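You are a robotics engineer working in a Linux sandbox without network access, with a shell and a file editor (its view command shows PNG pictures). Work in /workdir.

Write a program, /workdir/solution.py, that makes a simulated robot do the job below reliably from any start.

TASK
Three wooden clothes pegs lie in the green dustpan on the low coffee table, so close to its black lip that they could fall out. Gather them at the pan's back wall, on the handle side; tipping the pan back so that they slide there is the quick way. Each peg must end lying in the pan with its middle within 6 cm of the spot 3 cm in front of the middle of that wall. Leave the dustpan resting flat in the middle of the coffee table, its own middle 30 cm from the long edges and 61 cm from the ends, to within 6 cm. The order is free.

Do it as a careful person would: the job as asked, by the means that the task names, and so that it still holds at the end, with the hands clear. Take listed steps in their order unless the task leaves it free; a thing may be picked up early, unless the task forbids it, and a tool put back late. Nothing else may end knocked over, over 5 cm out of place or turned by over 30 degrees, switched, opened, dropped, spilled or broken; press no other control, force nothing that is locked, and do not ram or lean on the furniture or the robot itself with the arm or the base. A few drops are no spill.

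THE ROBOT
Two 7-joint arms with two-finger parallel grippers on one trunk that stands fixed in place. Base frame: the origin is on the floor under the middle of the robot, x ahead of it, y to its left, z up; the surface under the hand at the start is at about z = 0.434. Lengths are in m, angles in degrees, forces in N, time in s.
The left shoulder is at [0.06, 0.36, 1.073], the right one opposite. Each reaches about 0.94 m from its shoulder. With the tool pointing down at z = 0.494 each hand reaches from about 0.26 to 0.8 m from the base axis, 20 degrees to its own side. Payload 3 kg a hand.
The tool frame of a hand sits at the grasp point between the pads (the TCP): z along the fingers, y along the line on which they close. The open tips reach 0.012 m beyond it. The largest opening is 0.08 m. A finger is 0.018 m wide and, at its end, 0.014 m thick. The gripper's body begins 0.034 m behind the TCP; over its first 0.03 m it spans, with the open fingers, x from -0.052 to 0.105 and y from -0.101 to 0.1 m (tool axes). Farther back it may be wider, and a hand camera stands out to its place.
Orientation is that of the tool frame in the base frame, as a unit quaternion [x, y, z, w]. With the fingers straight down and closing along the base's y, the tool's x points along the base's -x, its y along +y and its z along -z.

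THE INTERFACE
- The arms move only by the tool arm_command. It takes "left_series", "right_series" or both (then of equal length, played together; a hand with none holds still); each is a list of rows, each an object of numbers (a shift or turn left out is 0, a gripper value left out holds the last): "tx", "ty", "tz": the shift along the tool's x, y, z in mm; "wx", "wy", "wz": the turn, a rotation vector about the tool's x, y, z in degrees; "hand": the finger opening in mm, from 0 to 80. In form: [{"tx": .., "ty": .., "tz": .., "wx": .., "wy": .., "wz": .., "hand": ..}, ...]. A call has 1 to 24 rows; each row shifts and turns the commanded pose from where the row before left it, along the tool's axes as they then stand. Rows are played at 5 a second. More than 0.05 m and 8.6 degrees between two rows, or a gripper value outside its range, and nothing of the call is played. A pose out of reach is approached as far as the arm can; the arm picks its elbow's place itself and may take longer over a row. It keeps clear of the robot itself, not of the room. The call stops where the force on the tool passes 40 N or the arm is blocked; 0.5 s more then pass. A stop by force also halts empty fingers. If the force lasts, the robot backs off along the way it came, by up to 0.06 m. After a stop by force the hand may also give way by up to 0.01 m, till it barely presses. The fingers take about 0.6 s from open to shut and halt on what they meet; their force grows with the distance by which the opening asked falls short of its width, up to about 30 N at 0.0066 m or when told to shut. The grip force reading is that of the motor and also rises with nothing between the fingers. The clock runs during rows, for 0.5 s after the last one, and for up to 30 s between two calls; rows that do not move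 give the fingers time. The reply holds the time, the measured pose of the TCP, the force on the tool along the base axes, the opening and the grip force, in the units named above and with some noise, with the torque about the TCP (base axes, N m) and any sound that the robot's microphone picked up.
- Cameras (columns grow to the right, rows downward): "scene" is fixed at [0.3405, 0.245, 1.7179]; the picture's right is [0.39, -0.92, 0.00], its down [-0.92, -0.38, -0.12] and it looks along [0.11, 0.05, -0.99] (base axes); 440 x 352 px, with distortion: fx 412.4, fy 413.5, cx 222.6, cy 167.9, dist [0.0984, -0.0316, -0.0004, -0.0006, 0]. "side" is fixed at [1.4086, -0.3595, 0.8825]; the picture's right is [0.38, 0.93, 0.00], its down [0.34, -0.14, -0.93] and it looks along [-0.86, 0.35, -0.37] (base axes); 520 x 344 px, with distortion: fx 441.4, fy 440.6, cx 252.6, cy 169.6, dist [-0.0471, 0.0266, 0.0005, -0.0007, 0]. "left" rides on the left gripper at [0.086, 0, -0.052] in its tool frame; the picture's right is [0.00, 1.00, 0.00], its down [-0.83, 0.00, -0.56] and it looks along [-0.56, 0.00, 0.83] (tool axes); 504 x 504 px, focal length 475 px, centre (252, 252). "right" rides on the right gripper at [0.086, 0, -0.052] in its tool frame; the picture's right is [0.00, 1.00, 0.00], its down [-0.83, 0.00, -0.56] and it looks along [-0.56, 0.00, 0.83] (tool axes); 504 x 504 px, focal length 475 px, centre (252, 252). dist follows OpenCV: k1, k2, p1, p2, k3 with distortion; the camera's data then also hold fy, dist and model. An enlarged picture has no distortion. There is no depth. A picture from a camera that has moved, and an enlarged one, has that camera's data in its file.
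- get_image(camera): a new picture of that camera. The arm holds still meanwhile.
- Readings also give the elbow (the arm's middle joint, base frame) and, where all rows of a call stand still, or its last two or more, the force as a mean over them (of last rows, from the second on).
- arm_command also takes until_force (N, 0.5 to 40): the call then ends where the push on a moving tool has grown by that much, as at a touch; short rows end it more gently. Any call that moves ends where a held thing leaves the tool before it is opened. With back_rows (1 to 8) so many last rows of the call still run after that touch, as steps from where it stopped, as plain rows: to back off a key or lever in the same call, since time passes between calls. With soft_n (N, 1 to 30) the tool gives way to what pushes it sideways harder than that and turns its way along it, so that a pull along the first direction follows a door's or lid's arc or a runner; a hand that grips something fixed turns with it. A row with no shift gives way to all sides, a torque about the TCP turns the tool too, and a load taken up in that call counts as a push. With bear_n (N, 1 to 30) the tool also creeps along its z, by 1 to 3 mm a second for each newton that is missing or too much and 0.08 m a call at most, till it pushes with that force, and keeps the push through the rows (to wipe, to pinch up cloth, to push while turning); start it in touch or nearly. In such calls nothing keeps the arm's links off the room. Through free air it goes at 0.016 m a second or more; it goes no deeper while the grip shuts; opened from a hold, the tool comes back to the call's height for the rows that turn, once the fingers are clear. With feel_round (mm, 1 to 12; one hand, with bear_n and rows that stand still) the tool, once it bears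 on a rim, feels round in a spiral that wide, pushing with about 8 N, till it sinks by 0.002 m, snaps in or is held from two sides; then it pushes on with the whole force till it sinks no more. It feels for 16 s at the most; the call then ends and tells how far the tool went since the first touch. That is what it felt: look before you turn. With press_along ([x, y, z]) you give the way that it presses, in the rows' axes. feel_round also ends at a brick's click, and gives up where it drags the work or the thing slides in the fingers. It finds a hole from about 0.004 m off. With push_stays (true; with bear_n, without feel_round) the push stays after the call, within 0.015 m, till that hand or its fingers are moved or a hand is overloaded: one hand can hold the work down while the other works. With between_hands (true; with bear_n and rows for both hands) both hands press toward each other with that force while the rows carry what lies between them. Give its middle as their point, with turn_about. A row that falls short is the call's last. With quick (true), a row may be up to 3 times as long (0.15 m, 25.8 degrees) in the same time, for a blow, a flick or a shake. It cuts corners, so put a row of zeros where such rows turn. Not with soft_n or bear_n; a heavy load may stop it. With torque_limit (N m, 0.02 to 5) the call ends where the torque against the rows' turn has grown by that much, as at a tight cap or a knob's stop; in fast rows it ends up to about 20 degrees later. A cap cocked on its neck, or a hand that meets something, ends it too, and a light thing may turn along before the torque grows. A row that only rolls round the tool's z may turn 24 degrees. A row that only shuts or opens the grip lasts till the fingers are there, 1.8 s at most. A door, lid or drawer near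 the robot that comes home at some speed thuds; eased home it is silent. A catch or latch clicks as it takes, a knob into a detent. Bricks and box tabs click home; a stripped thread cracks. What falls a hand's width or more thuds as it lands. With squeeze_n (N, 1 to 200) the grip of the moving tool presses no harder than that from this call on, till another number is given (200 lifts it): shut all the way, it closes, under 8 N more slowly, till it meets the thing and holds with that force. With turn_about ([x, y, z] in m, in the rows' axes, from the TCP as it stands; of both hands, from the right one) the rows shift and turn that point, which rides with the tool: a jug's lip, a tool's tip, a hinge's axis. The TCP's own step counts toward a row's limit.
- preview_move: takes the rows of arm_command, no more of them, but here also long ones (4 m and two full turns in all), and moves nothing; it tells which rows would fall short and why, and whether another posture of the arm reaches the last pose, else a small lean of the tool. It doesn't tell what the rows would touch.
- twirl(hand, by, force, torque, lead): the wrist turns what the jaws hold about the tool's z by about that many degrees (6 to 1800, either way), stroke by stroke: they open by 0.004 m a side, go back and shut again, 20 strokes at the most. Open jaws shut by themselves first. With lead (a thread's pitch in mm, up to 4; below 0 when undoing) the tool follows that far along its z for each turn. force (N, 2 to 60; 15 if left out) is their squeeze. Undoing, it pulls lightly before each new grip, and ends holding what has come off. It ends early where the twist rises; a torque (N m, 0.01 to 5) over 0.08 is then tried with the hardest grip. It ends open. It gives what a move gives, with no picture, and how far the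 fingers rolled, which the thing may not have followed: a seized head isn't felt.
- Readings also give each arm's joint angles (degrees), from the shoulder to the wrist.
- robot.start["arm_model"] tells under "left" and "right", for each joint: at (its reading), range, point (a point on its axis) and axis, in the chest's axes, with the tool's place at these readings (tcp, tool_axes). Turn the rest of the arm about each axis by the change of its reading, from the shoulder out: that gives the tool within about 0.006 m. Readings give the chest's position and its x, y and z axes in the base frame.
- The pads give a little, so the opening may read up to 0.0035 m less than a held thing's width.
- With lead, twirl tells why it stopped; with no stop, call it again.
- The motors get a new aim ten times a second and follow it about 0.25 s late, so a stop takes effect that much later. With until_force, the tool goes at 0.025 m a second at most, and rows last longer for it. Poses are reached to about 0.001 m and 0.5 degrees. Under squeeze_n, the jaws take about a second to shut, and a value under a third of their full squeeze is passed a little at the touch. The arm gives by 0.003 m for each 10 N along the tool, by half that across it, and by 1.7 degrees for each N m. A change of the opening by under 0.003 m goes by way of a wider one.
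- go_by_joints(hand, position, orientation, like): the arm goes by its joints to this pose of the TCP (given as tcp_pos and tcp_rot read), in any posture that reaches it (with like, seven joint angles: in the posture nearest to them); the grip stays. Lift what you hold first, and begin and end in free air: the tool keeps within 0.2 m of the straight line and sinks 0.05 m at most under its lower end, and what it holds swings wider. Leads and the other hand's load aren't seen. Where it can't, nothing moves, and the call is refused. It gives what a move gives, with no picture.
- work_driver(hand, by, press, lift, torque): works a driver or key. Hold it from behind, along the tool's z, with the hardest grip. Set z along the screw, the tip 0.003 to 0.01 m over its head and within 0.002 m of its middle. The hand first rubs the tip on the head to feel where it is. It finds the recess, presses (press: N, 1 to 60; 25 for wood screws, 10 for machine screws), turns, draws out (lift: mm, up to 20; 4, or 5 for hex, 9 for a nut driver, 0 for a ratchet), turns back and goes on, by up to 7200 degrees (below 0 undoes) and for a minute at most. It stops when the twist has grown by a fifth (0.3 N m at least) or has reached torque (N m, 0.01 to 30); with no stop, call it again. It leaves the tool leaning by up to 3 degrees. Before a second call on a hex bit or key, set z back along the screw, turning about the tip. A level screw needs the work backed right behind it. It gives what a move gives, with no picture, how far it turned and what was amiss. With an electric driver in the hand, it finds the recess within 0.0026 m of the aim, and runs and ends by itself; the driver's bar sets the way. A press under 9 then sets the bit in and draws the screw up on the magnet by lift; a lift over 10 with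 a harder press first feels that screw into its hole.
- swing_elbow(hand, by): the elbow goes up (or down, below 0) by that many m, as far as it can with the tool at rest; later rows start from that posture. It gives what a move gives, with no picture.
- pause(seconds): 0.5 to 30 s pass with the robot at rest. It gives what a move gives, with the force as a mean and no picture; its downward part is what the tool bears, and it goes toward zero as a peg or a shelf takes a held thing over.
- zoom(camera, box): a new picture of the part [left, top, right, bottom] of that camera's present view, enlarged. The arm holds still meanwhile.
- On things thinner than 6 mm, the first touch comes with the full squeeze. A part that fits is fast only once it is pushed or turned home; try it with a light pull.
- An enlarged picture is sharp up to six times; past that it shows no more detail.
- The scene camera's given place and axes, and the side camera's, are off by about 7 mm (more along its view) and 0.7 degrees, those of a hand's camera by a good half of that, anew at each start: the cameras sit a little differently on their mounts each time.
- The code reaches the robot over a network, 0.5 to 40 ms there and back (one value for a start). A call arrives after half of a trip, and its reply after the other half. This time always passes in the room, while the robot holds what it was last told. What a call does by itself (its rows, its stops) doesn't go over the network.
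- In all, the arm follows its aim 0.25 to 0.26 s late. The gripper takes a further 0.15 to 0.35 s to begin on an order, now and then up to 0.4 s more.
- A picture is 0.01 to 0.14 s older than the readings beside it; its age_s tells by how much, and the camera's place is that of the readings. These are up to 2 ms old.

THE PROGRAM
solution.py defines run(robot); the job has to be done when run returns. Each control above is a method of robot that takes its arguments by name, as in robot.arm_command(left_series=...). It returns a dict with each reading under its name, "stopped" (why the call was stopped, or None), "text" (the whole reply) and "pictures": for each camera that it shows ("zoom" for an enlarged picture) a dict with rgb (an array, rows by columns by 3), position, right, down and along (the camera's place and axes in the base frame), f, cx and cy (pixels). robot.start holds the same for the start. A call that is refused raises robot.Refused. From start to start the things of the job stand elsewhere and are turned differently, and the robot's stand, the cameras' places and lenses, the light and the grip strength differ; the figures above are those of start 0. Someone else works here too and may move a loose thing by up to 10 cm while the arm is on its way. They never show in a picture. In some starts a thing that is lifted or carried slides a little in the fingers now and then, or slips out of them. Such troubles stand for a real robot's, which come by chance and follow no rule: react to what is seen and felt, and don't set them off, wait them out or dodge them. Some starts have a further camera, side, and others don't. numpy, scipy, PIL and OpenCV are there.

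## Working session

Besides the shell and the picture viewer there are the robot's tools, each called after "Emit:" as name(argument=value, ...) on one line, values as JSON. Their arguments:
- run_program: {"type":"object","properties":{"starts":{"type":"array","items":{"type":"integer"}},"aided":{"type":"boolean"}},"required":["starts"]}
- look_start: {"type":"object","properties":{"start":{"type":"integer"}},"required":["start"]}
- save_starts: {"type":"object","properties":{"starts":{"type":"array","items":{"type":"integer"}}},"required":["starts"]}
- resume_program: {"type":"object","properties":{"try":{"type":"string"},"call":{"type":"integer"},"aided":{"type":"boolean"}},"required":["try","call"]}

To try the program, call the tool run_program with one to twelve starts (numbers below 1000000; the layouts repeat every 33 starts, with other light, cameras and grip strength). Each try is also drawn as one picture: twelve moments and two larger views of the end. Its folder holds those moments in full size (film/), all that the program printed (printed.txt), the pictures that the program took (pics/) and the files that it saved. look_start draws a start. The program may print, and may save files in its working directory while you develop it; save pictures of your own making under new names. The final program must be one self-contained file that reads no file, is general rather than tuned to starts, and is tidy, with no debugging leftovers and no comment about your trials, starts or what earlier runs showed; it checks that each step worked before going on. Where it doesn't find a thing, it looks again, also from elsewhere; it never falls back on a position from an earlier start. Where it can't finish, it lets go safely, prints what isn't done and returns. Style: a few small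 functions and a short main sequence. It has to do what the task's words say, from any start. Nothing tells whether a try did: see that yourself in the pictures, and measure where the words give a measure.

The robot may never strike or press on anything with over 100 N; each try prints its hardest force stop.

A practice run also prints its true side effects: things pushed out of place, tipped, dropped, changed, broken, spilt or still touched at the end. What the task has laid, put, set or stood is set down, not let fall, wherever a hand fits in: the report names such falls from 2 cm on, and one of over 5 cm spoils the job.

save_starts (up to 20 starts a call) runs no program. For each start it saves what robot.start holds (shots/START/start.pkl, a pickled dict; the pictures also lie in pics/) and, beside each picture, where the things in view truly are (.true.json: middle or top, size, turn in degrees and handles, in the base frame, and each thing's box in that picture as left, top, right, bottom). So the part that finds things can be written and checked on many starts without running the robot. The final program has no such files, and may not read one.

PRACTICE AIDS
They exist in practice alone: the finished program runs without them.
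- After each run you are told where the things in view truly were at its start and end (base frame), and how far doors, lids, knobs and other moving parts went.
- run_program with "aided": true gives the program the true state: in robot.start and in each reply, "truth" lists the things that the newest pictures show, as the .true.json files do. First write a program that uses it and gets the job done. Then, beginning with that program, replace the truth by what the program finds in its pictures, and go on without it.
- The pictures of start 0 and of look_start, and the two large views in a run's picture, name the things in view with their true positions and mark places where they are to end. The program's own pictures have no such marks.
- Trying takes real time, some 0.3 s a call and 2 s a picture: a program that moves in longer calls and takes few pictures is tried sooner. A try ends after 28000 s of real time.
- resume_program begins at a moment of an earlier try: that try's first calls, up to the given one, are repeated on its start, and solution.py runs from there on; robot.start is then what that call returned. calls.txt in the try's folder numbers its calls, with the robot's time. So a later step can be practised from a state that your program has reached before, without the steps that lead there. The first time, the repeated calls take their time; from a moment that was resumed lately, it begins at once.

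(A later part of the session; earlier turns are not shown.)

View /workdir/pics/m_scene0.png

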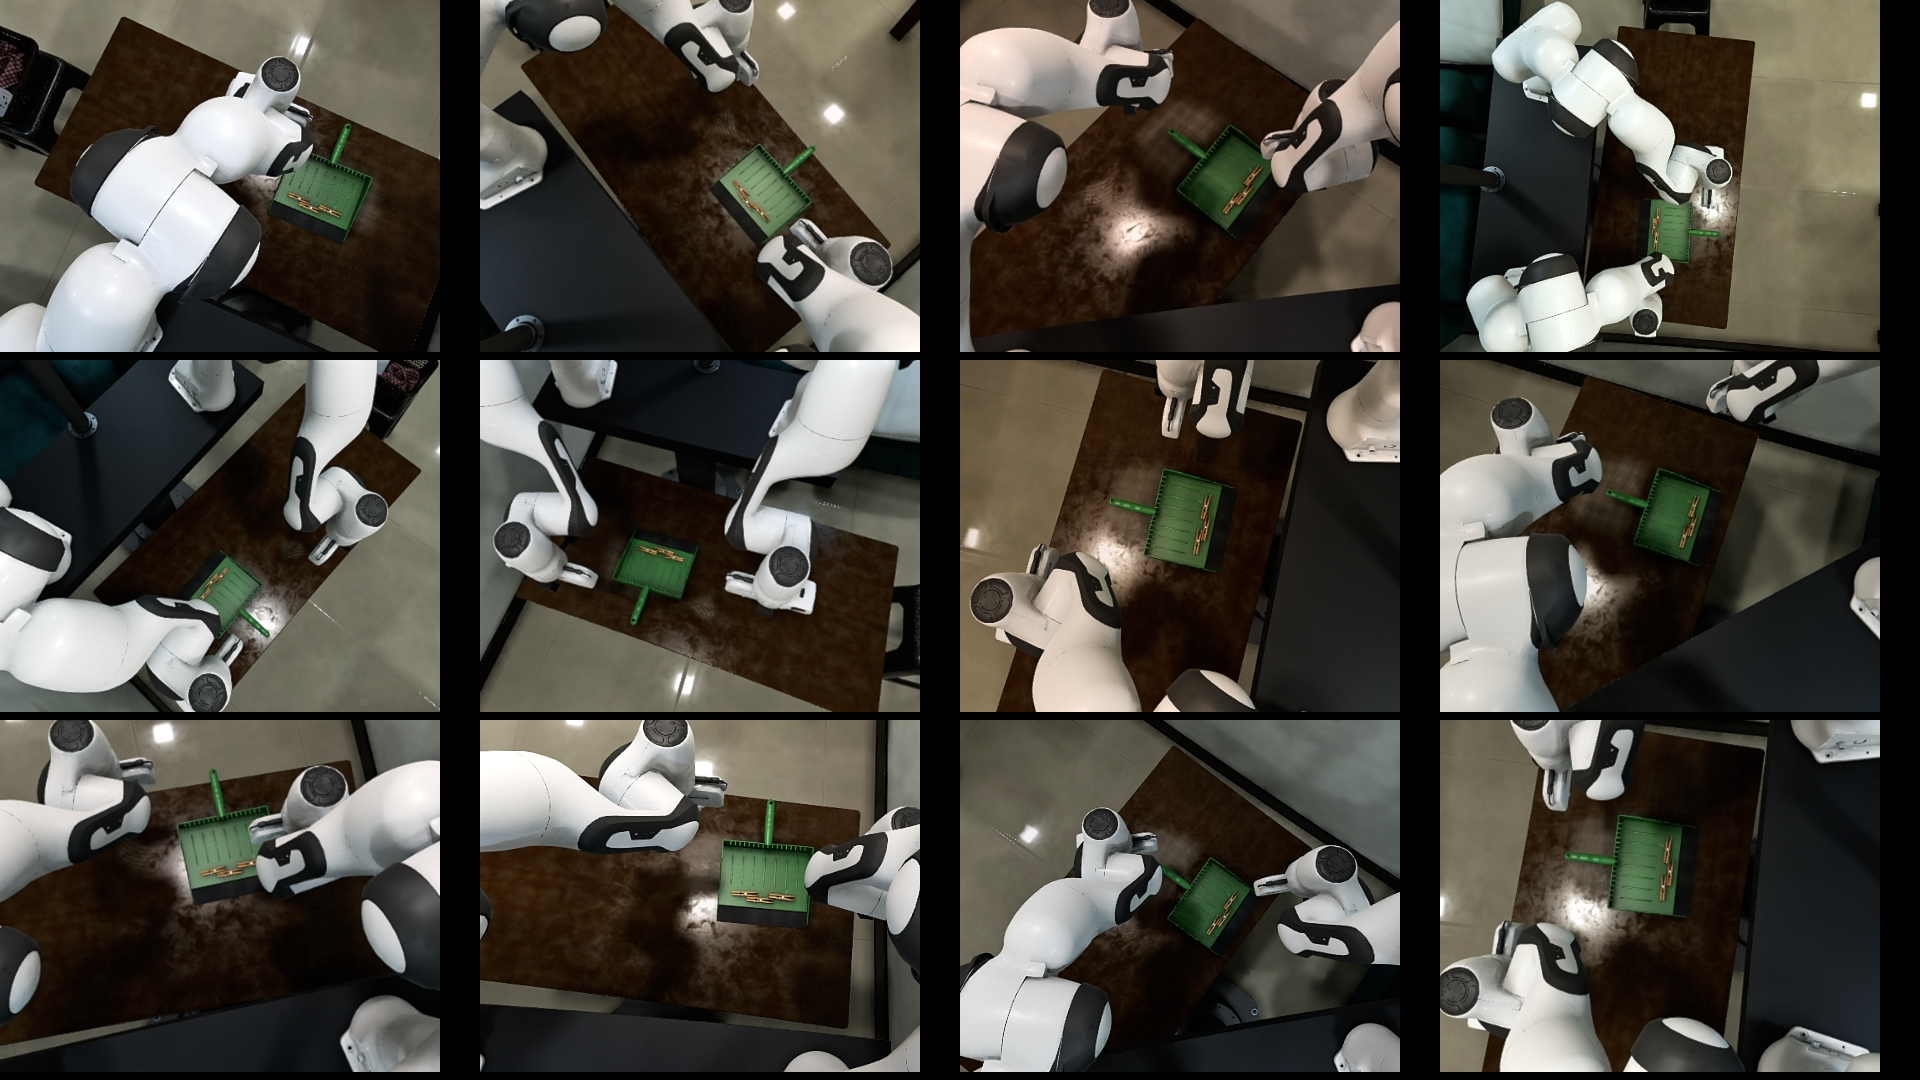

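View /workdir/pics/m_scene1.png

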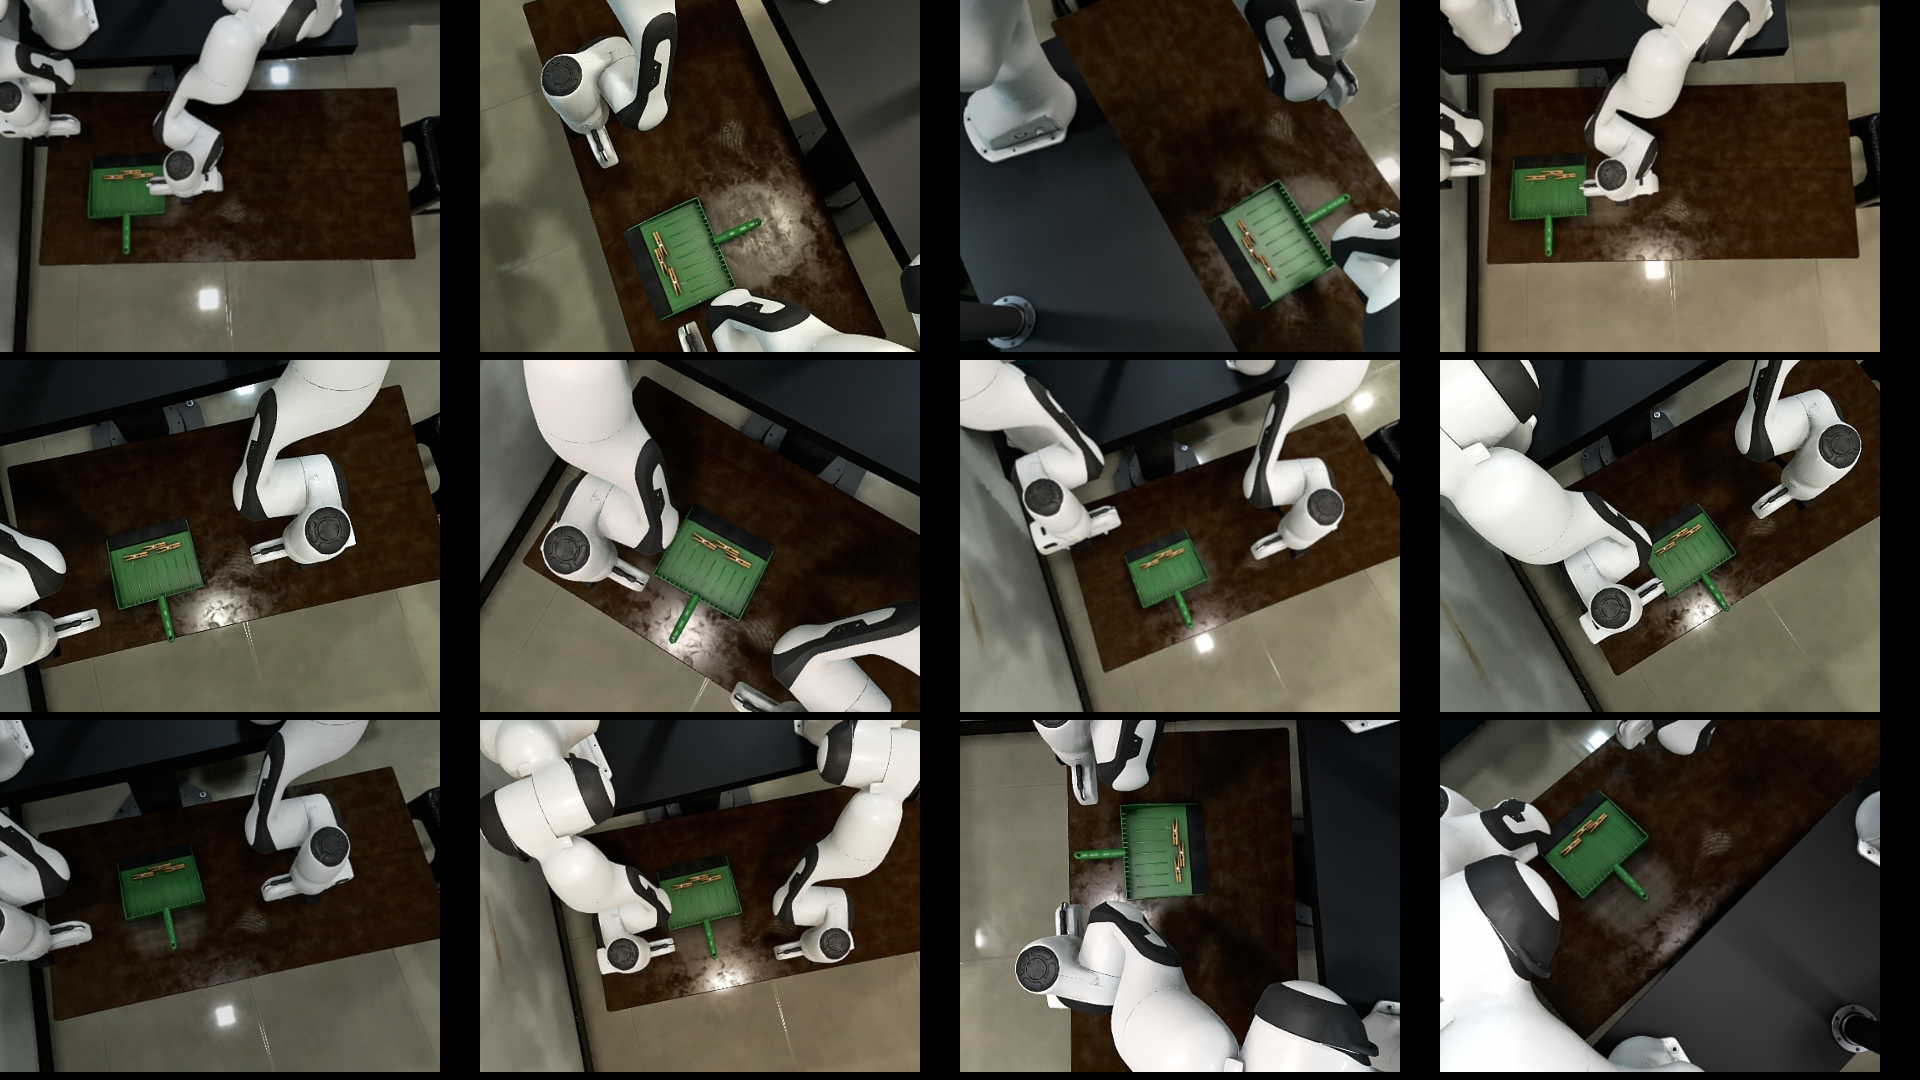

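View /workdir/pics/m_side0.png

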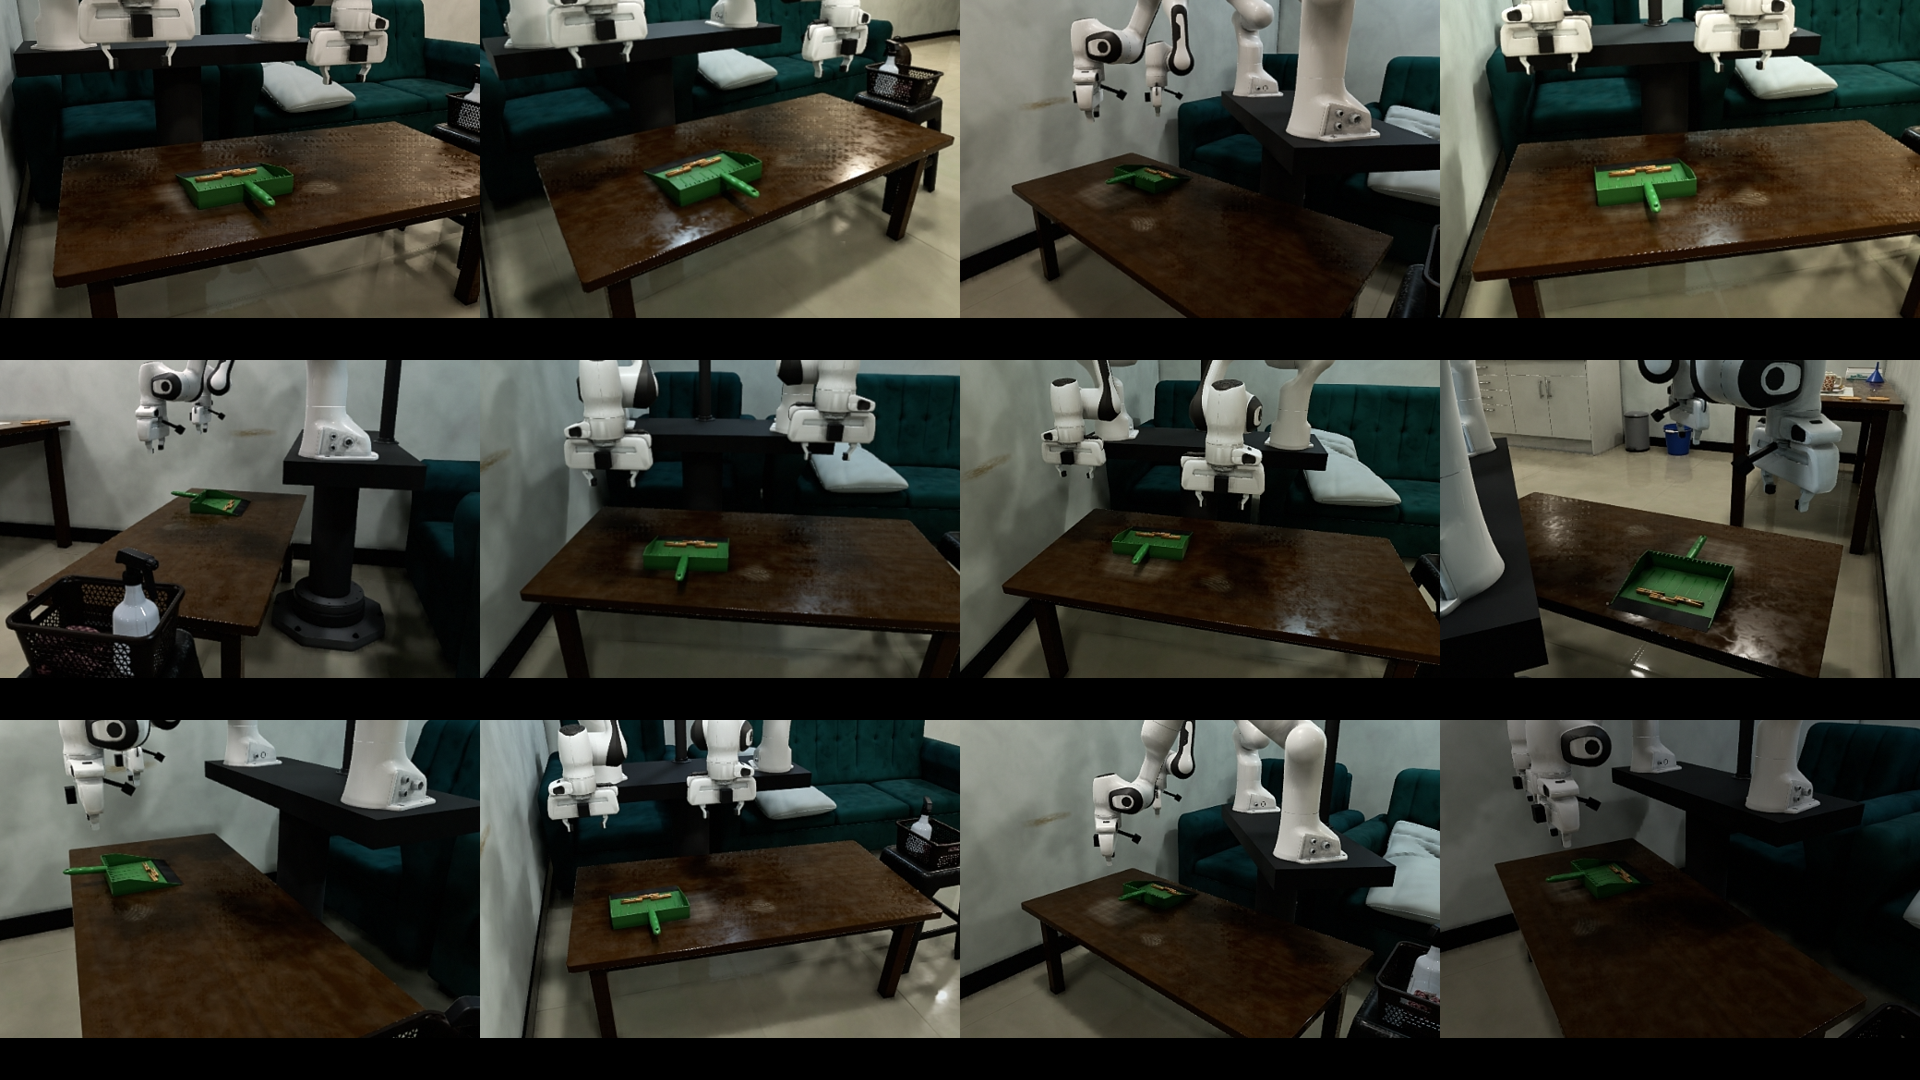

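```bash
cd /workdir; cat > summ2.py <<'E'
import pickle,json,glob,numpy as np
for i in range(33):
    th={}
    for f in glob.glob(f'shots/{i}/pics/*.true.json'):
        for t in json.load(open(f))['things']:
            th[(t['name'],str(t.get('centre',t.get('top'))))]=t
    pan=[t for t in th.values() if t['name']=='dustpan' and 'centre' in t][0]
    a=np.radians(pan['yaw']);R=np.array([[np.cos(a),np.sin(a)],[-np.sin(a),np.cos(a)]])
    out=[]
    for t in th.values():
        if t['name']=='clothes peg':
            out.append((*np.round(R@(np.array(t['centre'][:2])-pan['centre'][:2]),3).tolist(),(t['yaw']-pan['yaw'])%180))
    print(i,sorted(out,key=lambda p:p[1]))
E
python3 summ2.py
cat > solution.py <<'E'
import numpy as np
from scipy.spatial.transform import Rotation as Rot
def pose(r,h): return np.array(r[h+'_tcp_pos']),Rot.from_quat(r[h+'_tcp_rot'])
def move(robot,r,h,p,R):
    p0,R0=pose(r,h)
    rv=(R0.inv()*R).as_rotvec()
    n=int(max(np.linalg.norm(p-p0)/0.04,np.degrees(np.linalg.norm(rv))/8,1))+1
    rows=[]
    for i in range(n):
        Ri=R0*Rot.from_rotvec(rv*i/n)
        t=Ri.inv().apply((p-p0)/n)*1000; w=np.degrees(rv/n)
        rows.append(dict(tx=t[0],ty=t[1],tz=t[2],wx=w[0],wy=w[1],wz=w[2]))
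    for i in range(0,n,24):
        r=robot.arm_command(**{h+'_series':rows[i:i+24]})
    return r
def run(robot):
    r=robot.start
    print(r['truth'])
    D=Rot.from_quat([0,1,0,0])
    r=move(robot,r,'left',np.array([0.45,0.6,0.85]),D)
    print(r['text'], list(r['pictures']))
    robot.get_image(camera='scene')
    z=robot.zoom(camera='scene',box=[260,115,390,250]); print({k:v for k,v in z['pictures']['zoom'].items() if k!='rgb'},z['pictures']['zoom']['rgb'].shape)
    robot.zoom(camera='side',box=[180,150,330,250])
    r=move(robot,r,'right',np.array([0.55,0.0,0.80]),D*Rot.from_euler('y',34,degrees=True))
    g=robot.get_image(camera='right')
    print(g['text'])
    r=move(robot,r,'right',np.array([0.45,0.0,0.65]),D)
    robot.get_image(camera='right')
    r=move(robot,r,'right',np.array([0.62,0.0,0.60]),D)
    robot.get_image(camera='right')
    r=move(robot,r,'right',np.array([0.62,-0.2,0.56]),Rot.from_euler('z',90,degrees=True)*D*Rot.from_euler('y',-30,degrees=True))
    robot.get_image(camera='right')
    print(robot.preview_move(right_series=[dict(tx=10),dict(tz=-900)]))
E
```

```text
0 [(0.092, -0.05, 92.0), (0.105, -0.009, 90.0), (0.092, 0.05, 88.0)]
1 [(0.092, -0.05, 92.0), (0.105, -0.009, 90.0), (0.092, 0.05, 88.0)]
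2 [(0.091, -0.05, 92.0), (0.105, -0.008, 90.0), (0.092, 0.051, 88.0)]
3 [(0.092, -0.05, 92.0), (0.105, -0.009, 90.0), (0.092, 0.05, 88.0)]
4 [(0.092, -0.05, 92.0), (0.105, -0.009, 90.0), (0.092, 0.05, 88.0)]
5 [(0.092, -0.05, 92.0), (0.105, -0.009, 90.0), (0.092, 0.05, 88.0)]
6 [(0.092, -0.05, 92.0), (0.105, -0.009, 90.0), (0.092, 0.05, 88.0)]
7 [(0.091, -0.05, 92.0), (0.105, -0.008, 90.0), (0.092, 0.051, 88.0)]
8 [(0.092, -0.05, 92.0), (0.105, -0.009, 90.0), (0.092, 0.05, 88.0)]
9 [(0.092, -0.05, 92.0), (0.105, -0.009, 90.0), (0.092, 0.05, 88.0)]
10 [(0.092, -0.051, 92.0), (0.105, -0.009, 90.0), (0.093, 0.05, 88.0)]
11 [(0.092, -0.05, 92.0), (0.105, -0.009, 90.0), (0.092, 0.05, 88.0)]
12 [(0.092, -0.05, 92.0), (0.105, -0.009, 90.0), (0.092, 0.05, 88.0)]
13 [(0.092, -0.05, 92.0), (0.105, -0.009, 90.0), (0.092, 0.05, 88.0)]
14 [(0.092, -0.05, 92.0), (0.105, -0.009, 90.0), (0.092, 0.05, 88.0)]
15 [(0.092, -0.05, 92.0), (0.105, -0.009, 90.0), (0.092, 0.05, 88.0)]
16 [(0.092, -0.05, 92.0), (0.105, -0.009, 90.0), (0.092, 0.05, 88.0)]
17 [(0.092, -0.05, 92.0), (0.105, -0.009, 90.0), (0.092, 0.05, 88.0)]
18 [(0.092, -0.05, 92.0), (0.105, -0.009, 90.0), (0.092, 0.05, 88.0)]
19 [(0.092, -0.05, 92.0), (0.105, -0.009, 90.0), (0.092, 0.05, 88.0)]
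20 [(0.092, -0.05, 92.0), (0.105, -0.009, 90.0), (0.092, 0.05, 88.0)]
21 [(0.092, -0.05, 92.0), (0.105, -0.009, 90.0), (0.092, 0.05, 88.0)]
22 [(0.092, -0.05, 92.0), (0.105, -0.009, 90.0), (0.092, 0.05, 88.0)]
23 [(0.092, -0.05, 92.0), (0.105, -0.009, 90.0), (0.092, 0.05, 88.0)]
24 [(0.092, -0.05, 92.0), (0.105, -0.009, 90.0), (0.092, 0.05, 88.0)]
25 [(0.092, -0.05, 92.0), (0.105, -0.009, 90.0), (0.092, 0.05, 88.0)]
26 [(0.092, -0.05, 92.0), (0.105, -0.009, 90.0), (0.092, 0.05, 88.0)]
27 [(0.092, -0.05, 92.0), (0.105, -0.009, 90.0), (0.092, 0.05, 88.0)]
28 [(0.092, -0.05, 92.0), (0.105, -0.009, 90.0), (0.092, 0.05, 88.0)]
29 [(0.092, -0.05, 92.0), (0.105, -0.009, 90.0), (0.092, 0.05, 88.0)]
30 [(0.092, -0.05, 92.0), (0.105, -0.009, 90.0), (0.092, 0.05, 88.0)]
31 [(0.092, -0.05, 92.0), (0.105, -0.009, 90.0), (0.092, 0.05, 88.0)]
32 [(0.092, -0.05, 92.0), (0.105, -0.009, 90.0), (0.092, 0.05, 88.0)]
```

Emit:
run_program(starts=[0], aided=true)

```text
start 0: the program ran to its end; ended at 11 s after 13 calls; force stops 0; side effects: none; picture: runs/003_start0/film.png
truly, at the start (base frame, m): clothes peg middle [0.496, -0.052, 0.443], turned 88.0 degrees; dustpan top [0.55, -0.002, 0.439], turned 180.0 degrees; clothes peg middle [0.483, 0.007, 0.443], turned 90.0 degrees; clothes peg middle [0.496, 0.048, 0.443], turned 92.0 degrees; dustpan middle [0.588, -0.002, 0.466], turned 180.0 degrees; coffee table top [0.498, 0.191, 0.434], turned 87.0 degrees
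truly, at the end (base frame, m): clothes peg middle [0.496, -0.052, 0.443], turned 88.0 degrees; dustpan top [0.55, -0.002, 0.439], turned 180.0 degrees; clothes peg middle [0.483, 0.007, 0.443], turned 90.0 degrees; clothes peg middle [0.496, 0.048, 0.443], turned 92.0 degrees; dustpan middle [0.588, -0.002, 0.466], turned 180.0 degrees; coffee table top [0.498, 0.191, 0.434], turned 87.0 degrees
0.434, 0.498], 'handles': [[0.707, -0.002, 0.483]]}, {'name': 'coffee table', 'top': [0.498, 0.191, 0.434], 'size': [1.12, 0.52], 'yaw': 87.0}]
t: 2.8
left_tcp_pos: [0.45, 0.5985, 0.8501]
left_tcp_rot: [0.001, 1.0, -0.001, 0.001]
left_contact_force: [1.7, 0.3, -0.8]
left_wrist_torque: [0.05, 0.01, 0.03]
left_grip_width: 0.08
left_gripper_force: 0.1
left_joint angles: [-25.6, 9.5, -5.5, 145.7, 2.6, 24.8, -33.4]
left_elbow: [0.174, 0.4258, 1.3722]
right_tcp_pos: [0.6595, -0.233, 0.7784]
right_tcp_rot: [0.0, 1.0, 0.0, 0.0]
right_contact_force: [-1.3, 0.6, 0.2]
right_wrist_torque: [-0.01, 0.0, 0.01]
right_grip_width: 0.0804
right_gripper_force: 0.1
right_joint angles: [12.2, 37.5, -0.2, 111.8, 0.3, 30.7, 11.8]
right_elbow: [0.3119, -0.306, 1.2717]
left joints allow a turn about the tool's z of: [180.0, -160.0]
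chest position: [0.0002, -0.0001, 1.0732]
chest axes: [[1.0, 0.0001, -0.0002], [-0.0001, 1.0, 0.0], [0.0002, 0.0, 1.0]] []
{'position': array([0.3405, 0.245 , 1.7179]), 'right': array([ 0.3872, -0.922 ,  0.    ]), 'down': array([-0.9155, -0.3845, -0.1186]), 'along': array([ 0.1093,  0.0459, -0.9929]), 'f': 1078.2, 'cx': -44.6, 'cy': 137.6, 'age_s': 0.1} (351, 440, 3)
taken
{'stopped': None, 'text': 'right hand would fall short: row 2 (row 2: the arm is stretched; short by 0.052 m and 0.0 degrees; no clear posture reaches the last pose from here; it does with the tool turned by [0.0, -26.0, -15.0] degrees about the base axes)', 'right hand would fall short': 'row 2 (row 2: the arm is stretched; short by 0.052 m and 0.0 degrees; no clear posture reaches the last pose from here; it does with the tool turned by [0.0, -26.0, -15.0] degrees about the base axes)', 'truth': [{'name': 'clothes peg', 'centre': [0.496, -0.052, 0.443], 'size': [0.072, 0.012, 0.01], 'yaw': 88.0, 'tilt': 0, 'foot_top_z': [0.438, 0.448]}, {'name': 'dustpan', 'top': [0.55, -0.002, 0.439], 'size': [0.143, 0.202], 'yaw': 180.0}, {'name': 'clothes peg', 'centre': [0.483, 0.007, 0.443], 'size': [0.072, 0.012, 0.01], 'yaw': 90.0, 'tilt': 0, 'foot_top_z': [0.438, 0.448]}, {'name': 'clothes peg', 'centre': [0.496, 0.048, 0.443], 'size': [0.072, 0.012, 0.01], 'yaw': 92.0, 'tilt': 0, 'foot_top_z': [0.438, 0.448]}, {'name': 'dustpan', 'centre': [0.588, -0.002, 0.466], 'size': [0.343, 0.245, 0.064], 'yaw': 180.0, 'tilt': 0, 'foot_top_z': [0.434, 0.498], 'handles': [[0.707, -0.002, 0.483]]}, {'name': 'coffee table', 'top': [0.498, 0.191, 0.434], 'size': [1.12, 0.52], 'yaw': 87.0}], 'pictures': {}}
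```

```bash
cd /workdir; ls runs/003_start0 runs/003_start0/pics; cat runs/003_start0/calls.txt | cut -c1-200; cat > mont.py <<'E'
import sys,glob
from PIL import Image
def mont(files,out,cols=3,size=(504,504)):
    rows=(len(files)+cols-1)//cols
    W=Image.new('RGB',(cols*size[0],rows*size[1]))
    for j,f in enumerate(files):
        im=Image.open(f).convert('RGB'); s=min(size[0]/im.width,size[1]/im.height)
        W.paste(im.resize((int(im.width*s),int(im.height*s)),Image.LANCZOS),((j%cols)*size[0],(j//cols)*size[1]))
    W.save(out)
if __name__=='__main__':
    mont(sys.argv[3:],sys.argv[1],int(sys.argv[2]))
E
python3 mont.py pics/m.png 4 $(ls runs/003_start0/pics/*.png | grep -v /000_)
```

```text
runs/003_start0:
calls.txt
film
film.png
pics
printed.txt
solution.py

runs/003_start0/pics:
000_left.json
000_left.png
000_right.json
000_right.png
000_scene.json
000_scene.png
000_side.json
000_side.png
002_scene.json
002_scene.png
003_zoom.json
003_zoom.png
004_zoom.json
004_zoom.png
006_right.json
006_right.png
008_right.json
008_right.png
011_right.json
011_right.png
013_right.json
013_right.png
1 2.8 s arm_command
2 2.8 s get_image
3 2.8 s zoom
4 2.8 s zoom
5 4.7 s arm_command
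6 4.7 s get_image
7 6.4 s arm_command
8 6.4 s get_image
9 7.9 s arm_command
10 7.9 s get_image
11 11.0 s arm_command
12 11.0 s get_image
13 11.0 s preview_move
```

View /workdir/pics/m.png

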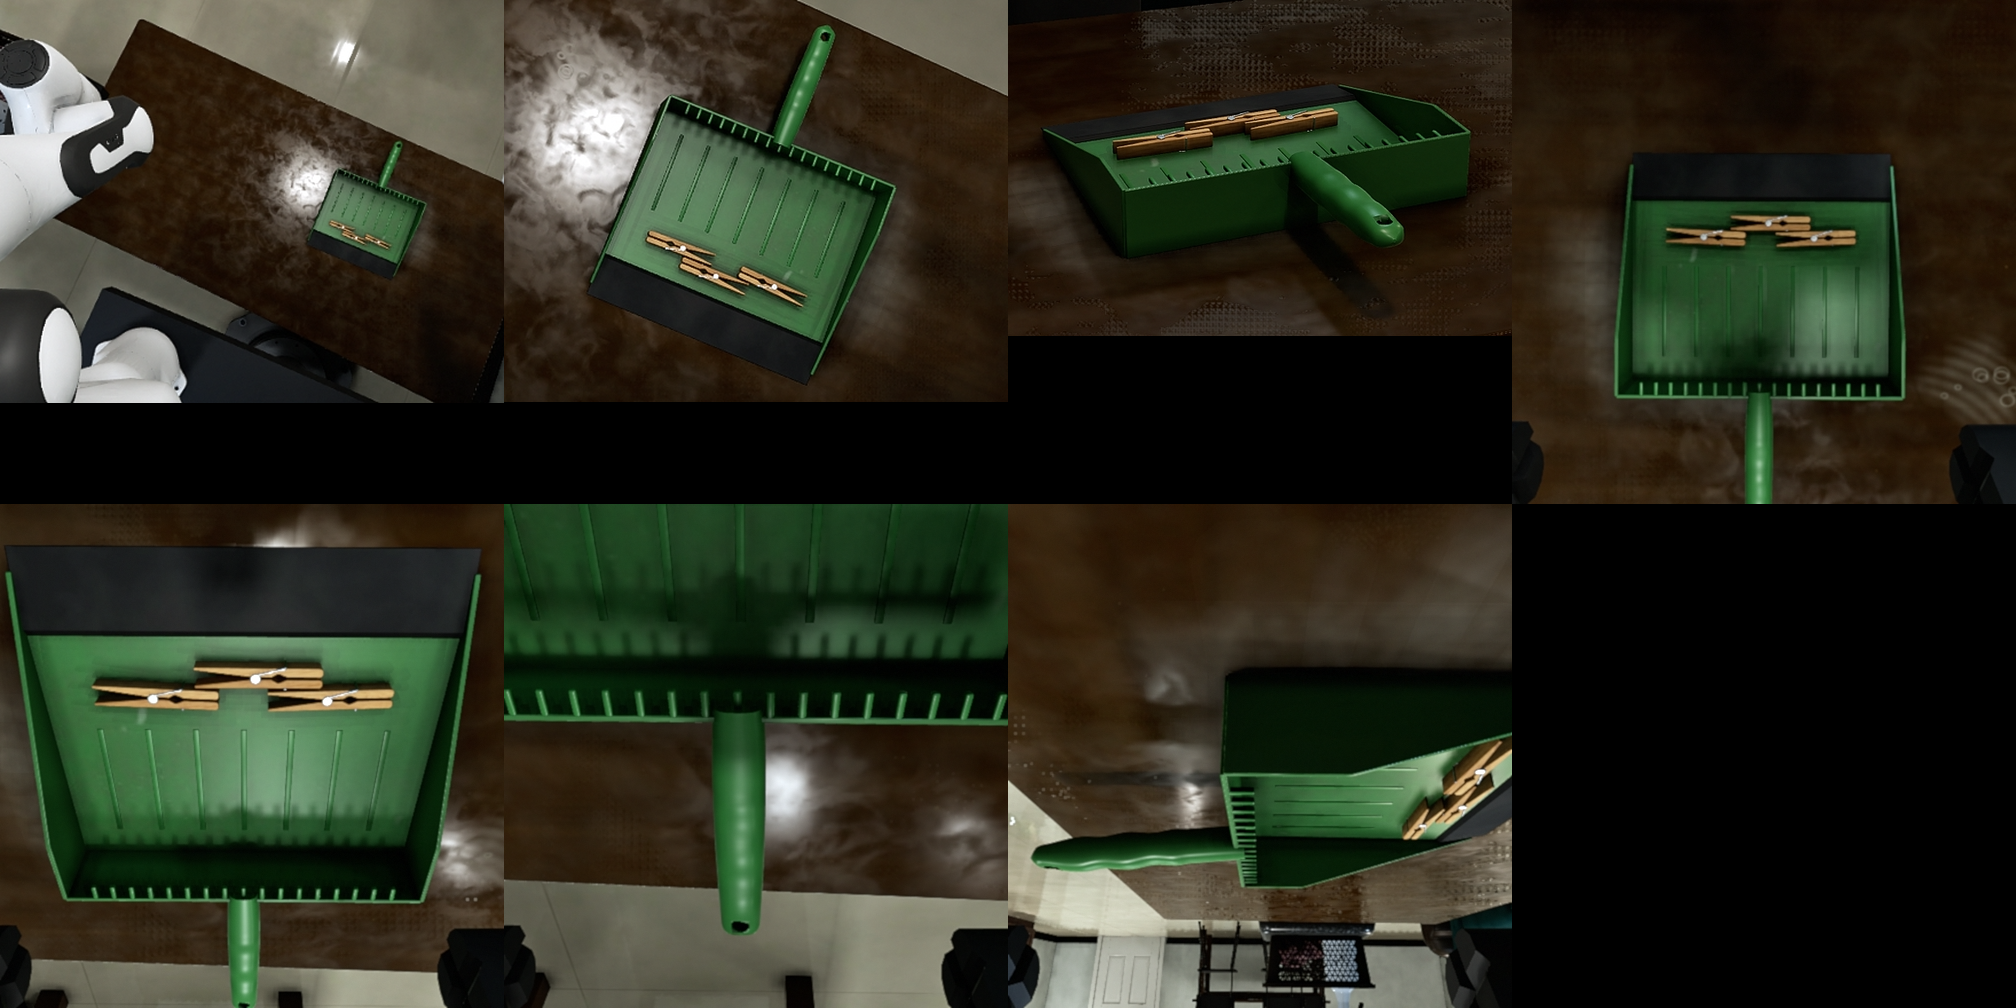

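```bash
cd /workdir; cat > tri.py <<'E'
import json,numpy as np
def cam(n): return json.load(open(f'runs/003_start0/pics/{n}.json'))
def ray(c,u,v):
    d=np.array(c['along'])+np.array(c['right'])*(u-c['cx'])/c['f']+np.array(c['down'])*(v-c['cy'])/c['f']
    return np.array(c['position']),d/np.linalg.norm(d)
def tri(*obs):
    A=np.zeros((3,3));b=np.zeros(3)
    for n,u,v in obs:
        p,d=ray(cam(n),u,v);M=np.eye(3)-np.outer(d,d);A+=M;b+=M@p
    return np.round(np.linalg.solve(A,b),4)
def onz(n,u,v,z):
    p,d=ray(cam(n),u,v);return np.round(p+d*(z-p[2])/d[2],4)
print('rim back L',tri(('006_right',104,399),('008_right',64,396),('013_right',217,270)))
print('rim back R',tri(('006_right',392,399),('008_right',426,397),('013_right',232,381)))
print('rim knee L',tri(('008_right',49,352),('013_right',345,270)))
print('lip L',tri(('006_right',122,153),('008_right',5,42)),'lip R',tri(('006_right',377,154),('008_right',481,45)))
print('lip in L',tri(('006_right',121,200),('008_right',27,131)),'R',tri(('006_right',377,201),('008_right',461,133)))
print('wall tip L',tri(('006_right',118,166),('008_right',8,69)),'R',tri(('006_right',381,167),('008_right',479,71)))
print('hole',tri(('008_right',245,503),('011_right',236,422),('013_right',38,362)))
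print('end',tri(('011_right',236,432),('013_right',24,354)))
print('root',tri(('006_right',246,393),('008_right',244,394),('011_right',234,208),('013_right',236,345)))
print('floor back',onz('008_right',250,342,.438),onz('011_right',236,155,.438), onz('008_right',88,342,.438), onz('008_right',405,343,.438))
for u,v in[(210,230),(258,230),(209,290),(262,290),(213,370),(259,370),(217,420),(256,420)]: print(onz('011_right',u,v,.483))
c=cam('013_right')
for u,v in [(220,324),(220,347),(180,326),(180,353),(140,330),(140,358),(100,333),(100,361),(60,338),(60,364),(35,343),(35,363)]:
    p,d=ray(c,u,v);print((u,v),np.round(p+d*(-0.002-p[1])/d[1],4))
E
python3 tri.py; python3 -c "
from PIL import Image
Image.open('/workdir/runs/003_start0/pics/013_right.png').crop((0,150,504,420)).resize((1512,810),Image.LANCZOS).save('/workdir/pics/m.png')"
```

```text
rim back L [ 0.6339 -0.1295  0.4838]
rim back R [0.6359 0.1216 0.4815]
rim knee L [ 0.5845 -0.1294  0.4858]
lip L [ 0.4122 -0.1276  0.4347] lip R [0.4132 0.1195 0.435 ]
lip in L [ 0.4582 -0.1269  0.4393] R [0.459  0.1183 0.4401]
wall tip L [ 0.4253 -0.1305  0.4353] R [0.4261 0.1227 0.4349]
hole [ 0.7533 -0.0058  0.493 ]
end [ 0.7637 -0.0067  0.4891]
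root [ 0.6292 -0.0057  0.4828]
floor back [ 0.6255 -0.0008  0.438 ] [ 0.6225 -0.006   0.438 ] [ 0.6254 -0.1252  0.438 ] [0.6267 0.1188 0.438 ]
[ 0.6371 -0.0157  0.483 ]
[0.637  0.0042 0.483 ]
[ 0.6688 -0.0177  0.483 ]
[0.6687 0.0063 0.483 ]
[ 0.7211 -0.0181  0.483 ]
[0.721  0.0056 0.483 ]
[ 0.7617 -0.0175  0.483 ]
[0.7616 0.0044 0.483 ]
(220, 324) [ 0.6411 -0.002   0.4679]
(220, 347) [ 0.6406 -0.002   0.4832]
(180, 326) [ 0.6673 -0.002   0.4692]
(180, 353) [ 0.6661 -0.002   0.4871]
(140, 330) [ 0.6933 -0.002   0.472 ]
(140, 358) [ 0.6914 -0.002   0.4904]
(100, 333) [ 0.7192 -0.002   0.474 ]
(100, 361) [ 0.7166 -0.002   0.4923]
(60, 338) [ 0.7447 -0.002   0.4774]
(60, 364) [ 0.7417 -0.002   0.4942]
(35, 343) [ 0.7602 -0.002   0.4807]
(35, 363) [ 0.7577 -0.002   0.4936]
```

View /workdir/pics/m.png

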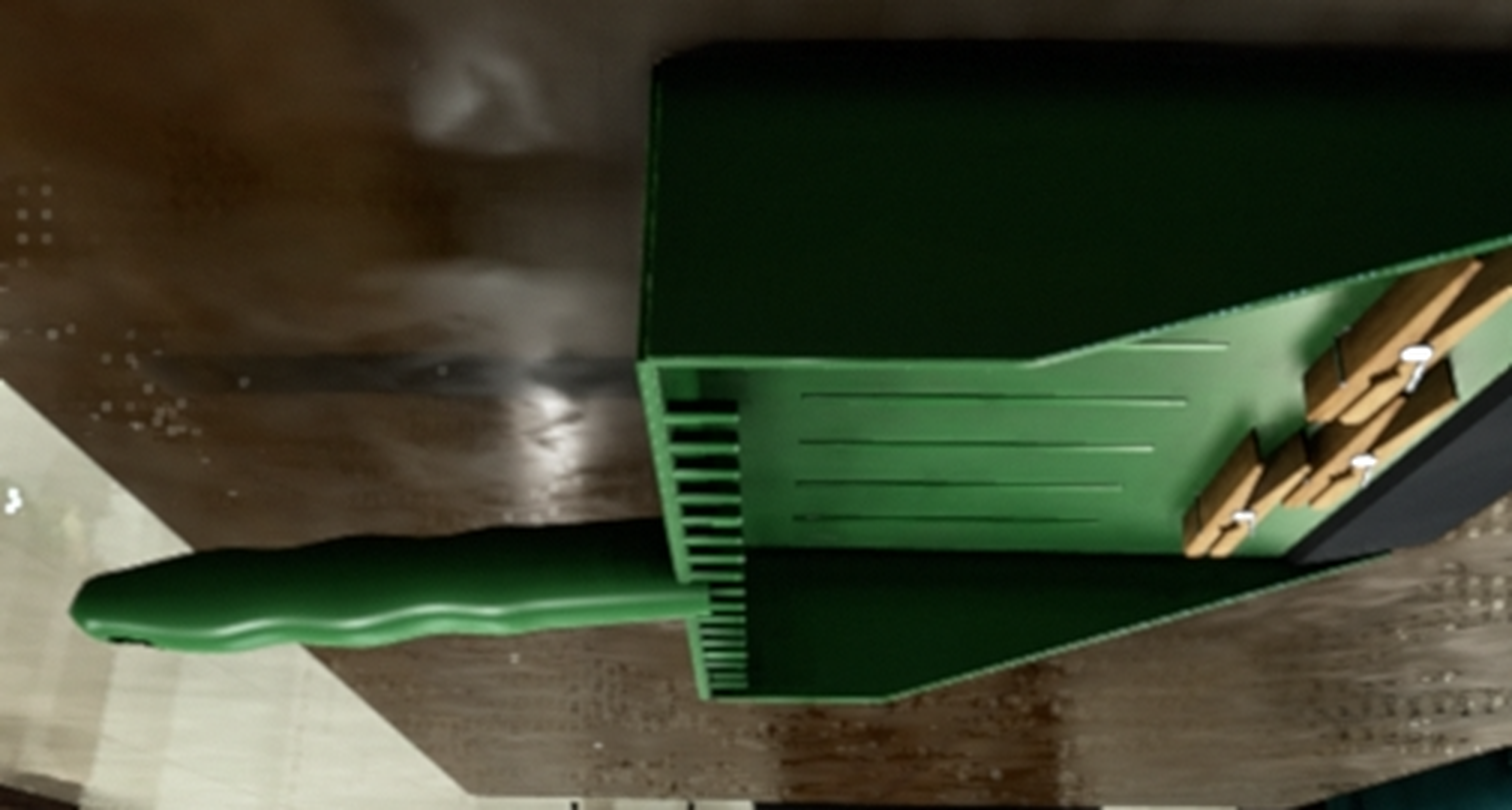

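```bash
cd /workdir; cat > solution.py <<'E'
import numpy as np
from scipy.spatial.transform import Rotation as Rot
TZ=0.434
DOWN=Rot.from_quat([0,1,0,0])
def rz(a): return Rot.from_euler('z',a,degrees=True)
def ry(a): return Rot.from_euler('y',a,degrees=True)
class Bot:
    def __init__(s,robot): s.robot=robot; s.r=robot.start
    def pose(s,h): return np.array(s.r[h+'_tcp_pos']),Rot.from_quat(s.r[h+'_tcp_rot'])
    def rows(s,h,way,step=0.04,turn=8):
        p0,R0=s.pose(h); rows=[]
        for p,R in way:
            rv=(R0.inv()*R).as_rotvec()
            n=int(max(np.linalg.norm(p-p0)/step,np.degrees(np.linalg.norm(rv))/turn))+1
            for i in range(n):
                Ri=R0*Rot.from_rotvec(rv*i/n)
                t=Ri.inv().apply((p-p0)/n)*1000; w=np.degrees(rv/n)
                rows.append(dict(tx=t[0],ty=t[1],tz=t[2],wx=w[0],wy=w[1],wz=w[2]))
            p0,R0=p,R
        return rows
    def move(s,h,way,step=0.04,turn=8,**k):
        rows=s.rows(h,way,step,turn)
        for i in range(0,len(rows),24):
            s.r=s.robot.arm_command(**{h+'_series':rows[i:i+24]},**k)
            if s.r['stopped']: print('STOP',s.r['stopped']);break
        p,R=s.pose(h); e=np.linalg.norm(p-way[-1][0]),np.degrees((R.inv()*way[-1][1]).magnitude())
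        if e[0]>0.005 or e[1]>2: print('short',e,s.r['text'][-400:])
    def grip(s,h,w,**k):
        s.r=s.robot.arm_command(**{h+'_series':[dict(hand=w)]*3},**k)
def show(b,h,tag):
    r=b.r
    t=b.robot.get_image(camera='scene')['truth'] if False else r['truth']
    pan=[x for x in t if x['name']=='dustpan' and 'centre' in x]
    print(tag,'t',r['t'],r[h+'_tcp_pos'],'F',r[h+'_contact_force'],'T',r[h+'_wrist_torque'],'w',r[h+'_grip_width'],r[h+'_gripper_force'],r[h+'_joint angles'],[l for l in r['text'].split('\n') if 'sound' in l or 'hear' in l])
    print('    ',[(x['centre'],x['yaw'],x['tilt'],x['foot_top_z']) for x in pan],[(x['centre'],x['yaw']) for x in t if x['name']=='clothes peg'])
def run(robot):
    b=Bot(robot); t=b.r['truth']
    pan=[x for x in t if x['name']=='dustpan' and 'centre' in x][0]
    tab=[x for x in t if x['name']=='coffee table'][0]
    yaw=(pan['yaw']+360)%360-180
    P=rz(yaw); o=np.array([*pan['centre'][:2],TZ])+P.apply([0.039,0,0])
    goal=np.array(tab['top'])+P.apply([0.05,0,0])
    h='left' if o[1]+goal[1]>0 else 'right'; oth='left' if h=='right' else 'right'
    b.move(oth,[(np.array([0.4,0.4 if oth=='left' else -0.4,0.9]),DOWN)])
    G=np.array([0.035,0,0.044]); GR=DOWN if abs(yaw)<90 else rz(180)*DOWN
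    def held(o,tilt,clear):
        T=P*ry(tilt)
        low=min(T.apply(q)[2] for q in [(0.003,0,0),(0.133,0,0.045)])
        return o+T.apply(G)+[0,0,clear-low],T*GR
    p,R=held(o,0,0)
    b.move(h,[(p+[0,0,0.1],R),(p,R)]); show(b,h,'at')
    b.grip(h,0); show(b,h,'grip')
    b.move(h,[held(o,10,0.015)],0.01,3); show(b,h,'lift')
    robot.get_image(camera=h)
    b.r=robot.pause(seconds=1); show(b,h,'pause')
    b.move(h,[held(goal,10,0.015)],0.02); show(b,h,'carry')
    for a in (20,25,30,35,40,45):
        b.move(h,[held(goal,a,0.015)],0.01,3); show(b,h,f'tilt{a}')
    robot.get_image(camera=h);robot.get_image(camera='side')
    b.move(h,[held(goal,a,0.015) for a in (30,20,10,0)],0.01,3); show(b,h,'level')
    b.move(h,[held(goal,0,-0.005)],0.003,until_force=3); show(b,h,'down')
    b.grip(h,80); show(b,h,'open')
    p,R=b.pose(h)
    b.move(h,[(p+[0,0,0.1],R),(goal+P.apply([-0.08,0,0.22]),R)]); robot.get_image(camera=h); show(b,h,'end')
E
```

```text
(no output)
```

Emit:
run_program(starts=[0], aided=true)

```text
start 0: the program ran to its end; ended at 26 s after 20 calls; force stops 0; side effects: none; picture: runs/004_start0/film.png
truly, at the start (base frame, m): clothes peg middle [0.496, -0.052, 0.443], turned 88.0 degrees; dustpan top [0.55, -0.002, 0.439], turned 180.0 degrees; clothes peg middle [0.483, 0.007, 0.443], turned 90.0 degrees; clothes peg middle [0.496, 0.048, 0.443], turned 92.0 degrees; dustpan middle [0.588, -0.002, 0.466], turned 180.0 degrees; coffee table top [0.498, 0.191, 0.434], turned 87.0 degrees
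truly, at the end (base frame, m): clothes peg middle [0.544, 0.139, 0.442], turned 90.0 degrees; dustpan top [0.47, 0.191, 0.439], turned -180.0 degrees; clothes peg middle [0.51, 0.199, 0.442], turned 89.0 degrees; clothes peg middle [0.52, 0.246, 0.442], turned 109.0 degrees; dustpan middle [0.508, 0.191, 0.466], turned -180.0 degrees; coffee table top [0.498, 0.191, 0.434], turned 87.0 degrees
4.7610467683756355)) right_contact_force: [0.1, -0.4, -0.2]
right_wrist_torque: [0.0, -0.03, -0.01]
right_grip_width: 0.0804
right_gripper_force: 0.1
right_joint angles: [-0.8, -16.2, -6.9, 166.5, -3.9, 29.7, -4.0]
right_elbow: [0.0492, -0.3691, 1.3971]
left joints allow a turn about the tool's z of: [220.0, -110.0]
chest position: [-0.0, -0.0001, 1.0732]
chest axes: [[1.0, 0.0, 0.0], [0.0, 1.0, 0.0], [0.0, 0.0, 1.0]]
tilt45 t 18.0 [0.6015, 0.1918, 0.5141] F [0.1, -0.2, -1.1] T [0.07, -0.05, -0.02] w 0.022 30.1 [11.8, 98.2, 5.2, 37.9, 3.3, 83.2, 11.3] []
     [([0.522, 0.192, 0.476], -180.0, 4, [0.434, 0.519])] [([0.56, 0.139, 0.455], 90.0), ([0.526, 0.199, 0.453], 89.0), ([0.535, 0.246, 0.454], 109.0)]
level t 21.8 [0.5823, 0.1914, 0.4955] F [-0.7, -0.3, 0.6] T [-0.25, 0.06, 0.01] w 0.022 29.8 [20.3, 75.7, -1.2, 96.3, 8.4, 8.4, 11.8] []
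     [([0.508, 0.191, 0.466], -180.0, 0, [0.434, 0.498])] [([0.544, 0.139, 0.442], 90.0), ([0.51, 0.199, 0.442], 89.0), ([0.52, 0.245, 0.442], 109.0)]
STOP stopped in row 1 (left hand): the force on the tool changed by as much as was asked; the commanded pose now lies on the row's line, as far along as the tool got
short (np.float64(0.022518880966868687), np.float64(0.19847820387380002)) , -6.9, 166.5, -3.9, 29.7, -4.0]
right_elbow: [0.0492, -0.3691, 1.3971]
left joints allow a turn about the tool's z of: [270.0, -140.0]
chest position: [-0.0, -0.0001, 1.0732]
chest axes: [[1.0, 0.0, 0.0], [0.0, 1.0, 0.0], [0.0, 0.0, 1.0]]
stopped in row 1 (left hand): the force on the tool changed by as much as was asked; the commanded pose now lies on the row's line, as far along as the tool got
down t 22.5 [0.5823, 0.1916, 0.4955] F [-0.9, -0.4, -0.4] T [-0.25, 0.04, -0.06] w 0.022 29.4 [20.4, 75.7, -1.3, 96.3, 8.4, 8.3, 11.9] []
     [([0.508, 0.191, 0.466], -180.0, 0, [0.434, 0.498])] [([0.544, 0.139, 0.442], 90.0), ([0.51, 0.199, 0.442], 90.0), ([0.52, 0.246, 0.442], 110.0)]
open t 24.4 [0.5823, 0.1916, 0.4954] F [0.3, 0.1, 0.5] T [-0.01, -0.02, 0.02] w 0.08 0.0 [20.4, 75.7, -1.3, 96.3, 8.4, 8.3, 11.9] []
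     [([0.508, 0.191, 0.466], -180.0, 0, [0.434, 0.498])] [([0.544, 0.139, 0.442], 90.0), ([0.51, 0.199, 0.442], 89.0), ([0.52, 0.246, 0.442], 109.0)]
end t 26.3 [0.4671, 0.1897, 0.6535] F [0.1, -0.7, 0.2] T [-0.01, 0.02, 0.03] w 0.08 0.1 [24.7, 43.5, 0.2, 137.4, 10.8, -0.9, 14.1] []
     [([0.508, 0.191, 0.466], -180.0, 0, [0.434, 0.498])] [([0.544, 0.139, 0.442], 90.0), ([0.51, 0.199, 0.442], 89.0), ([0.52, 0.246, 0.442], 109.0)]
```

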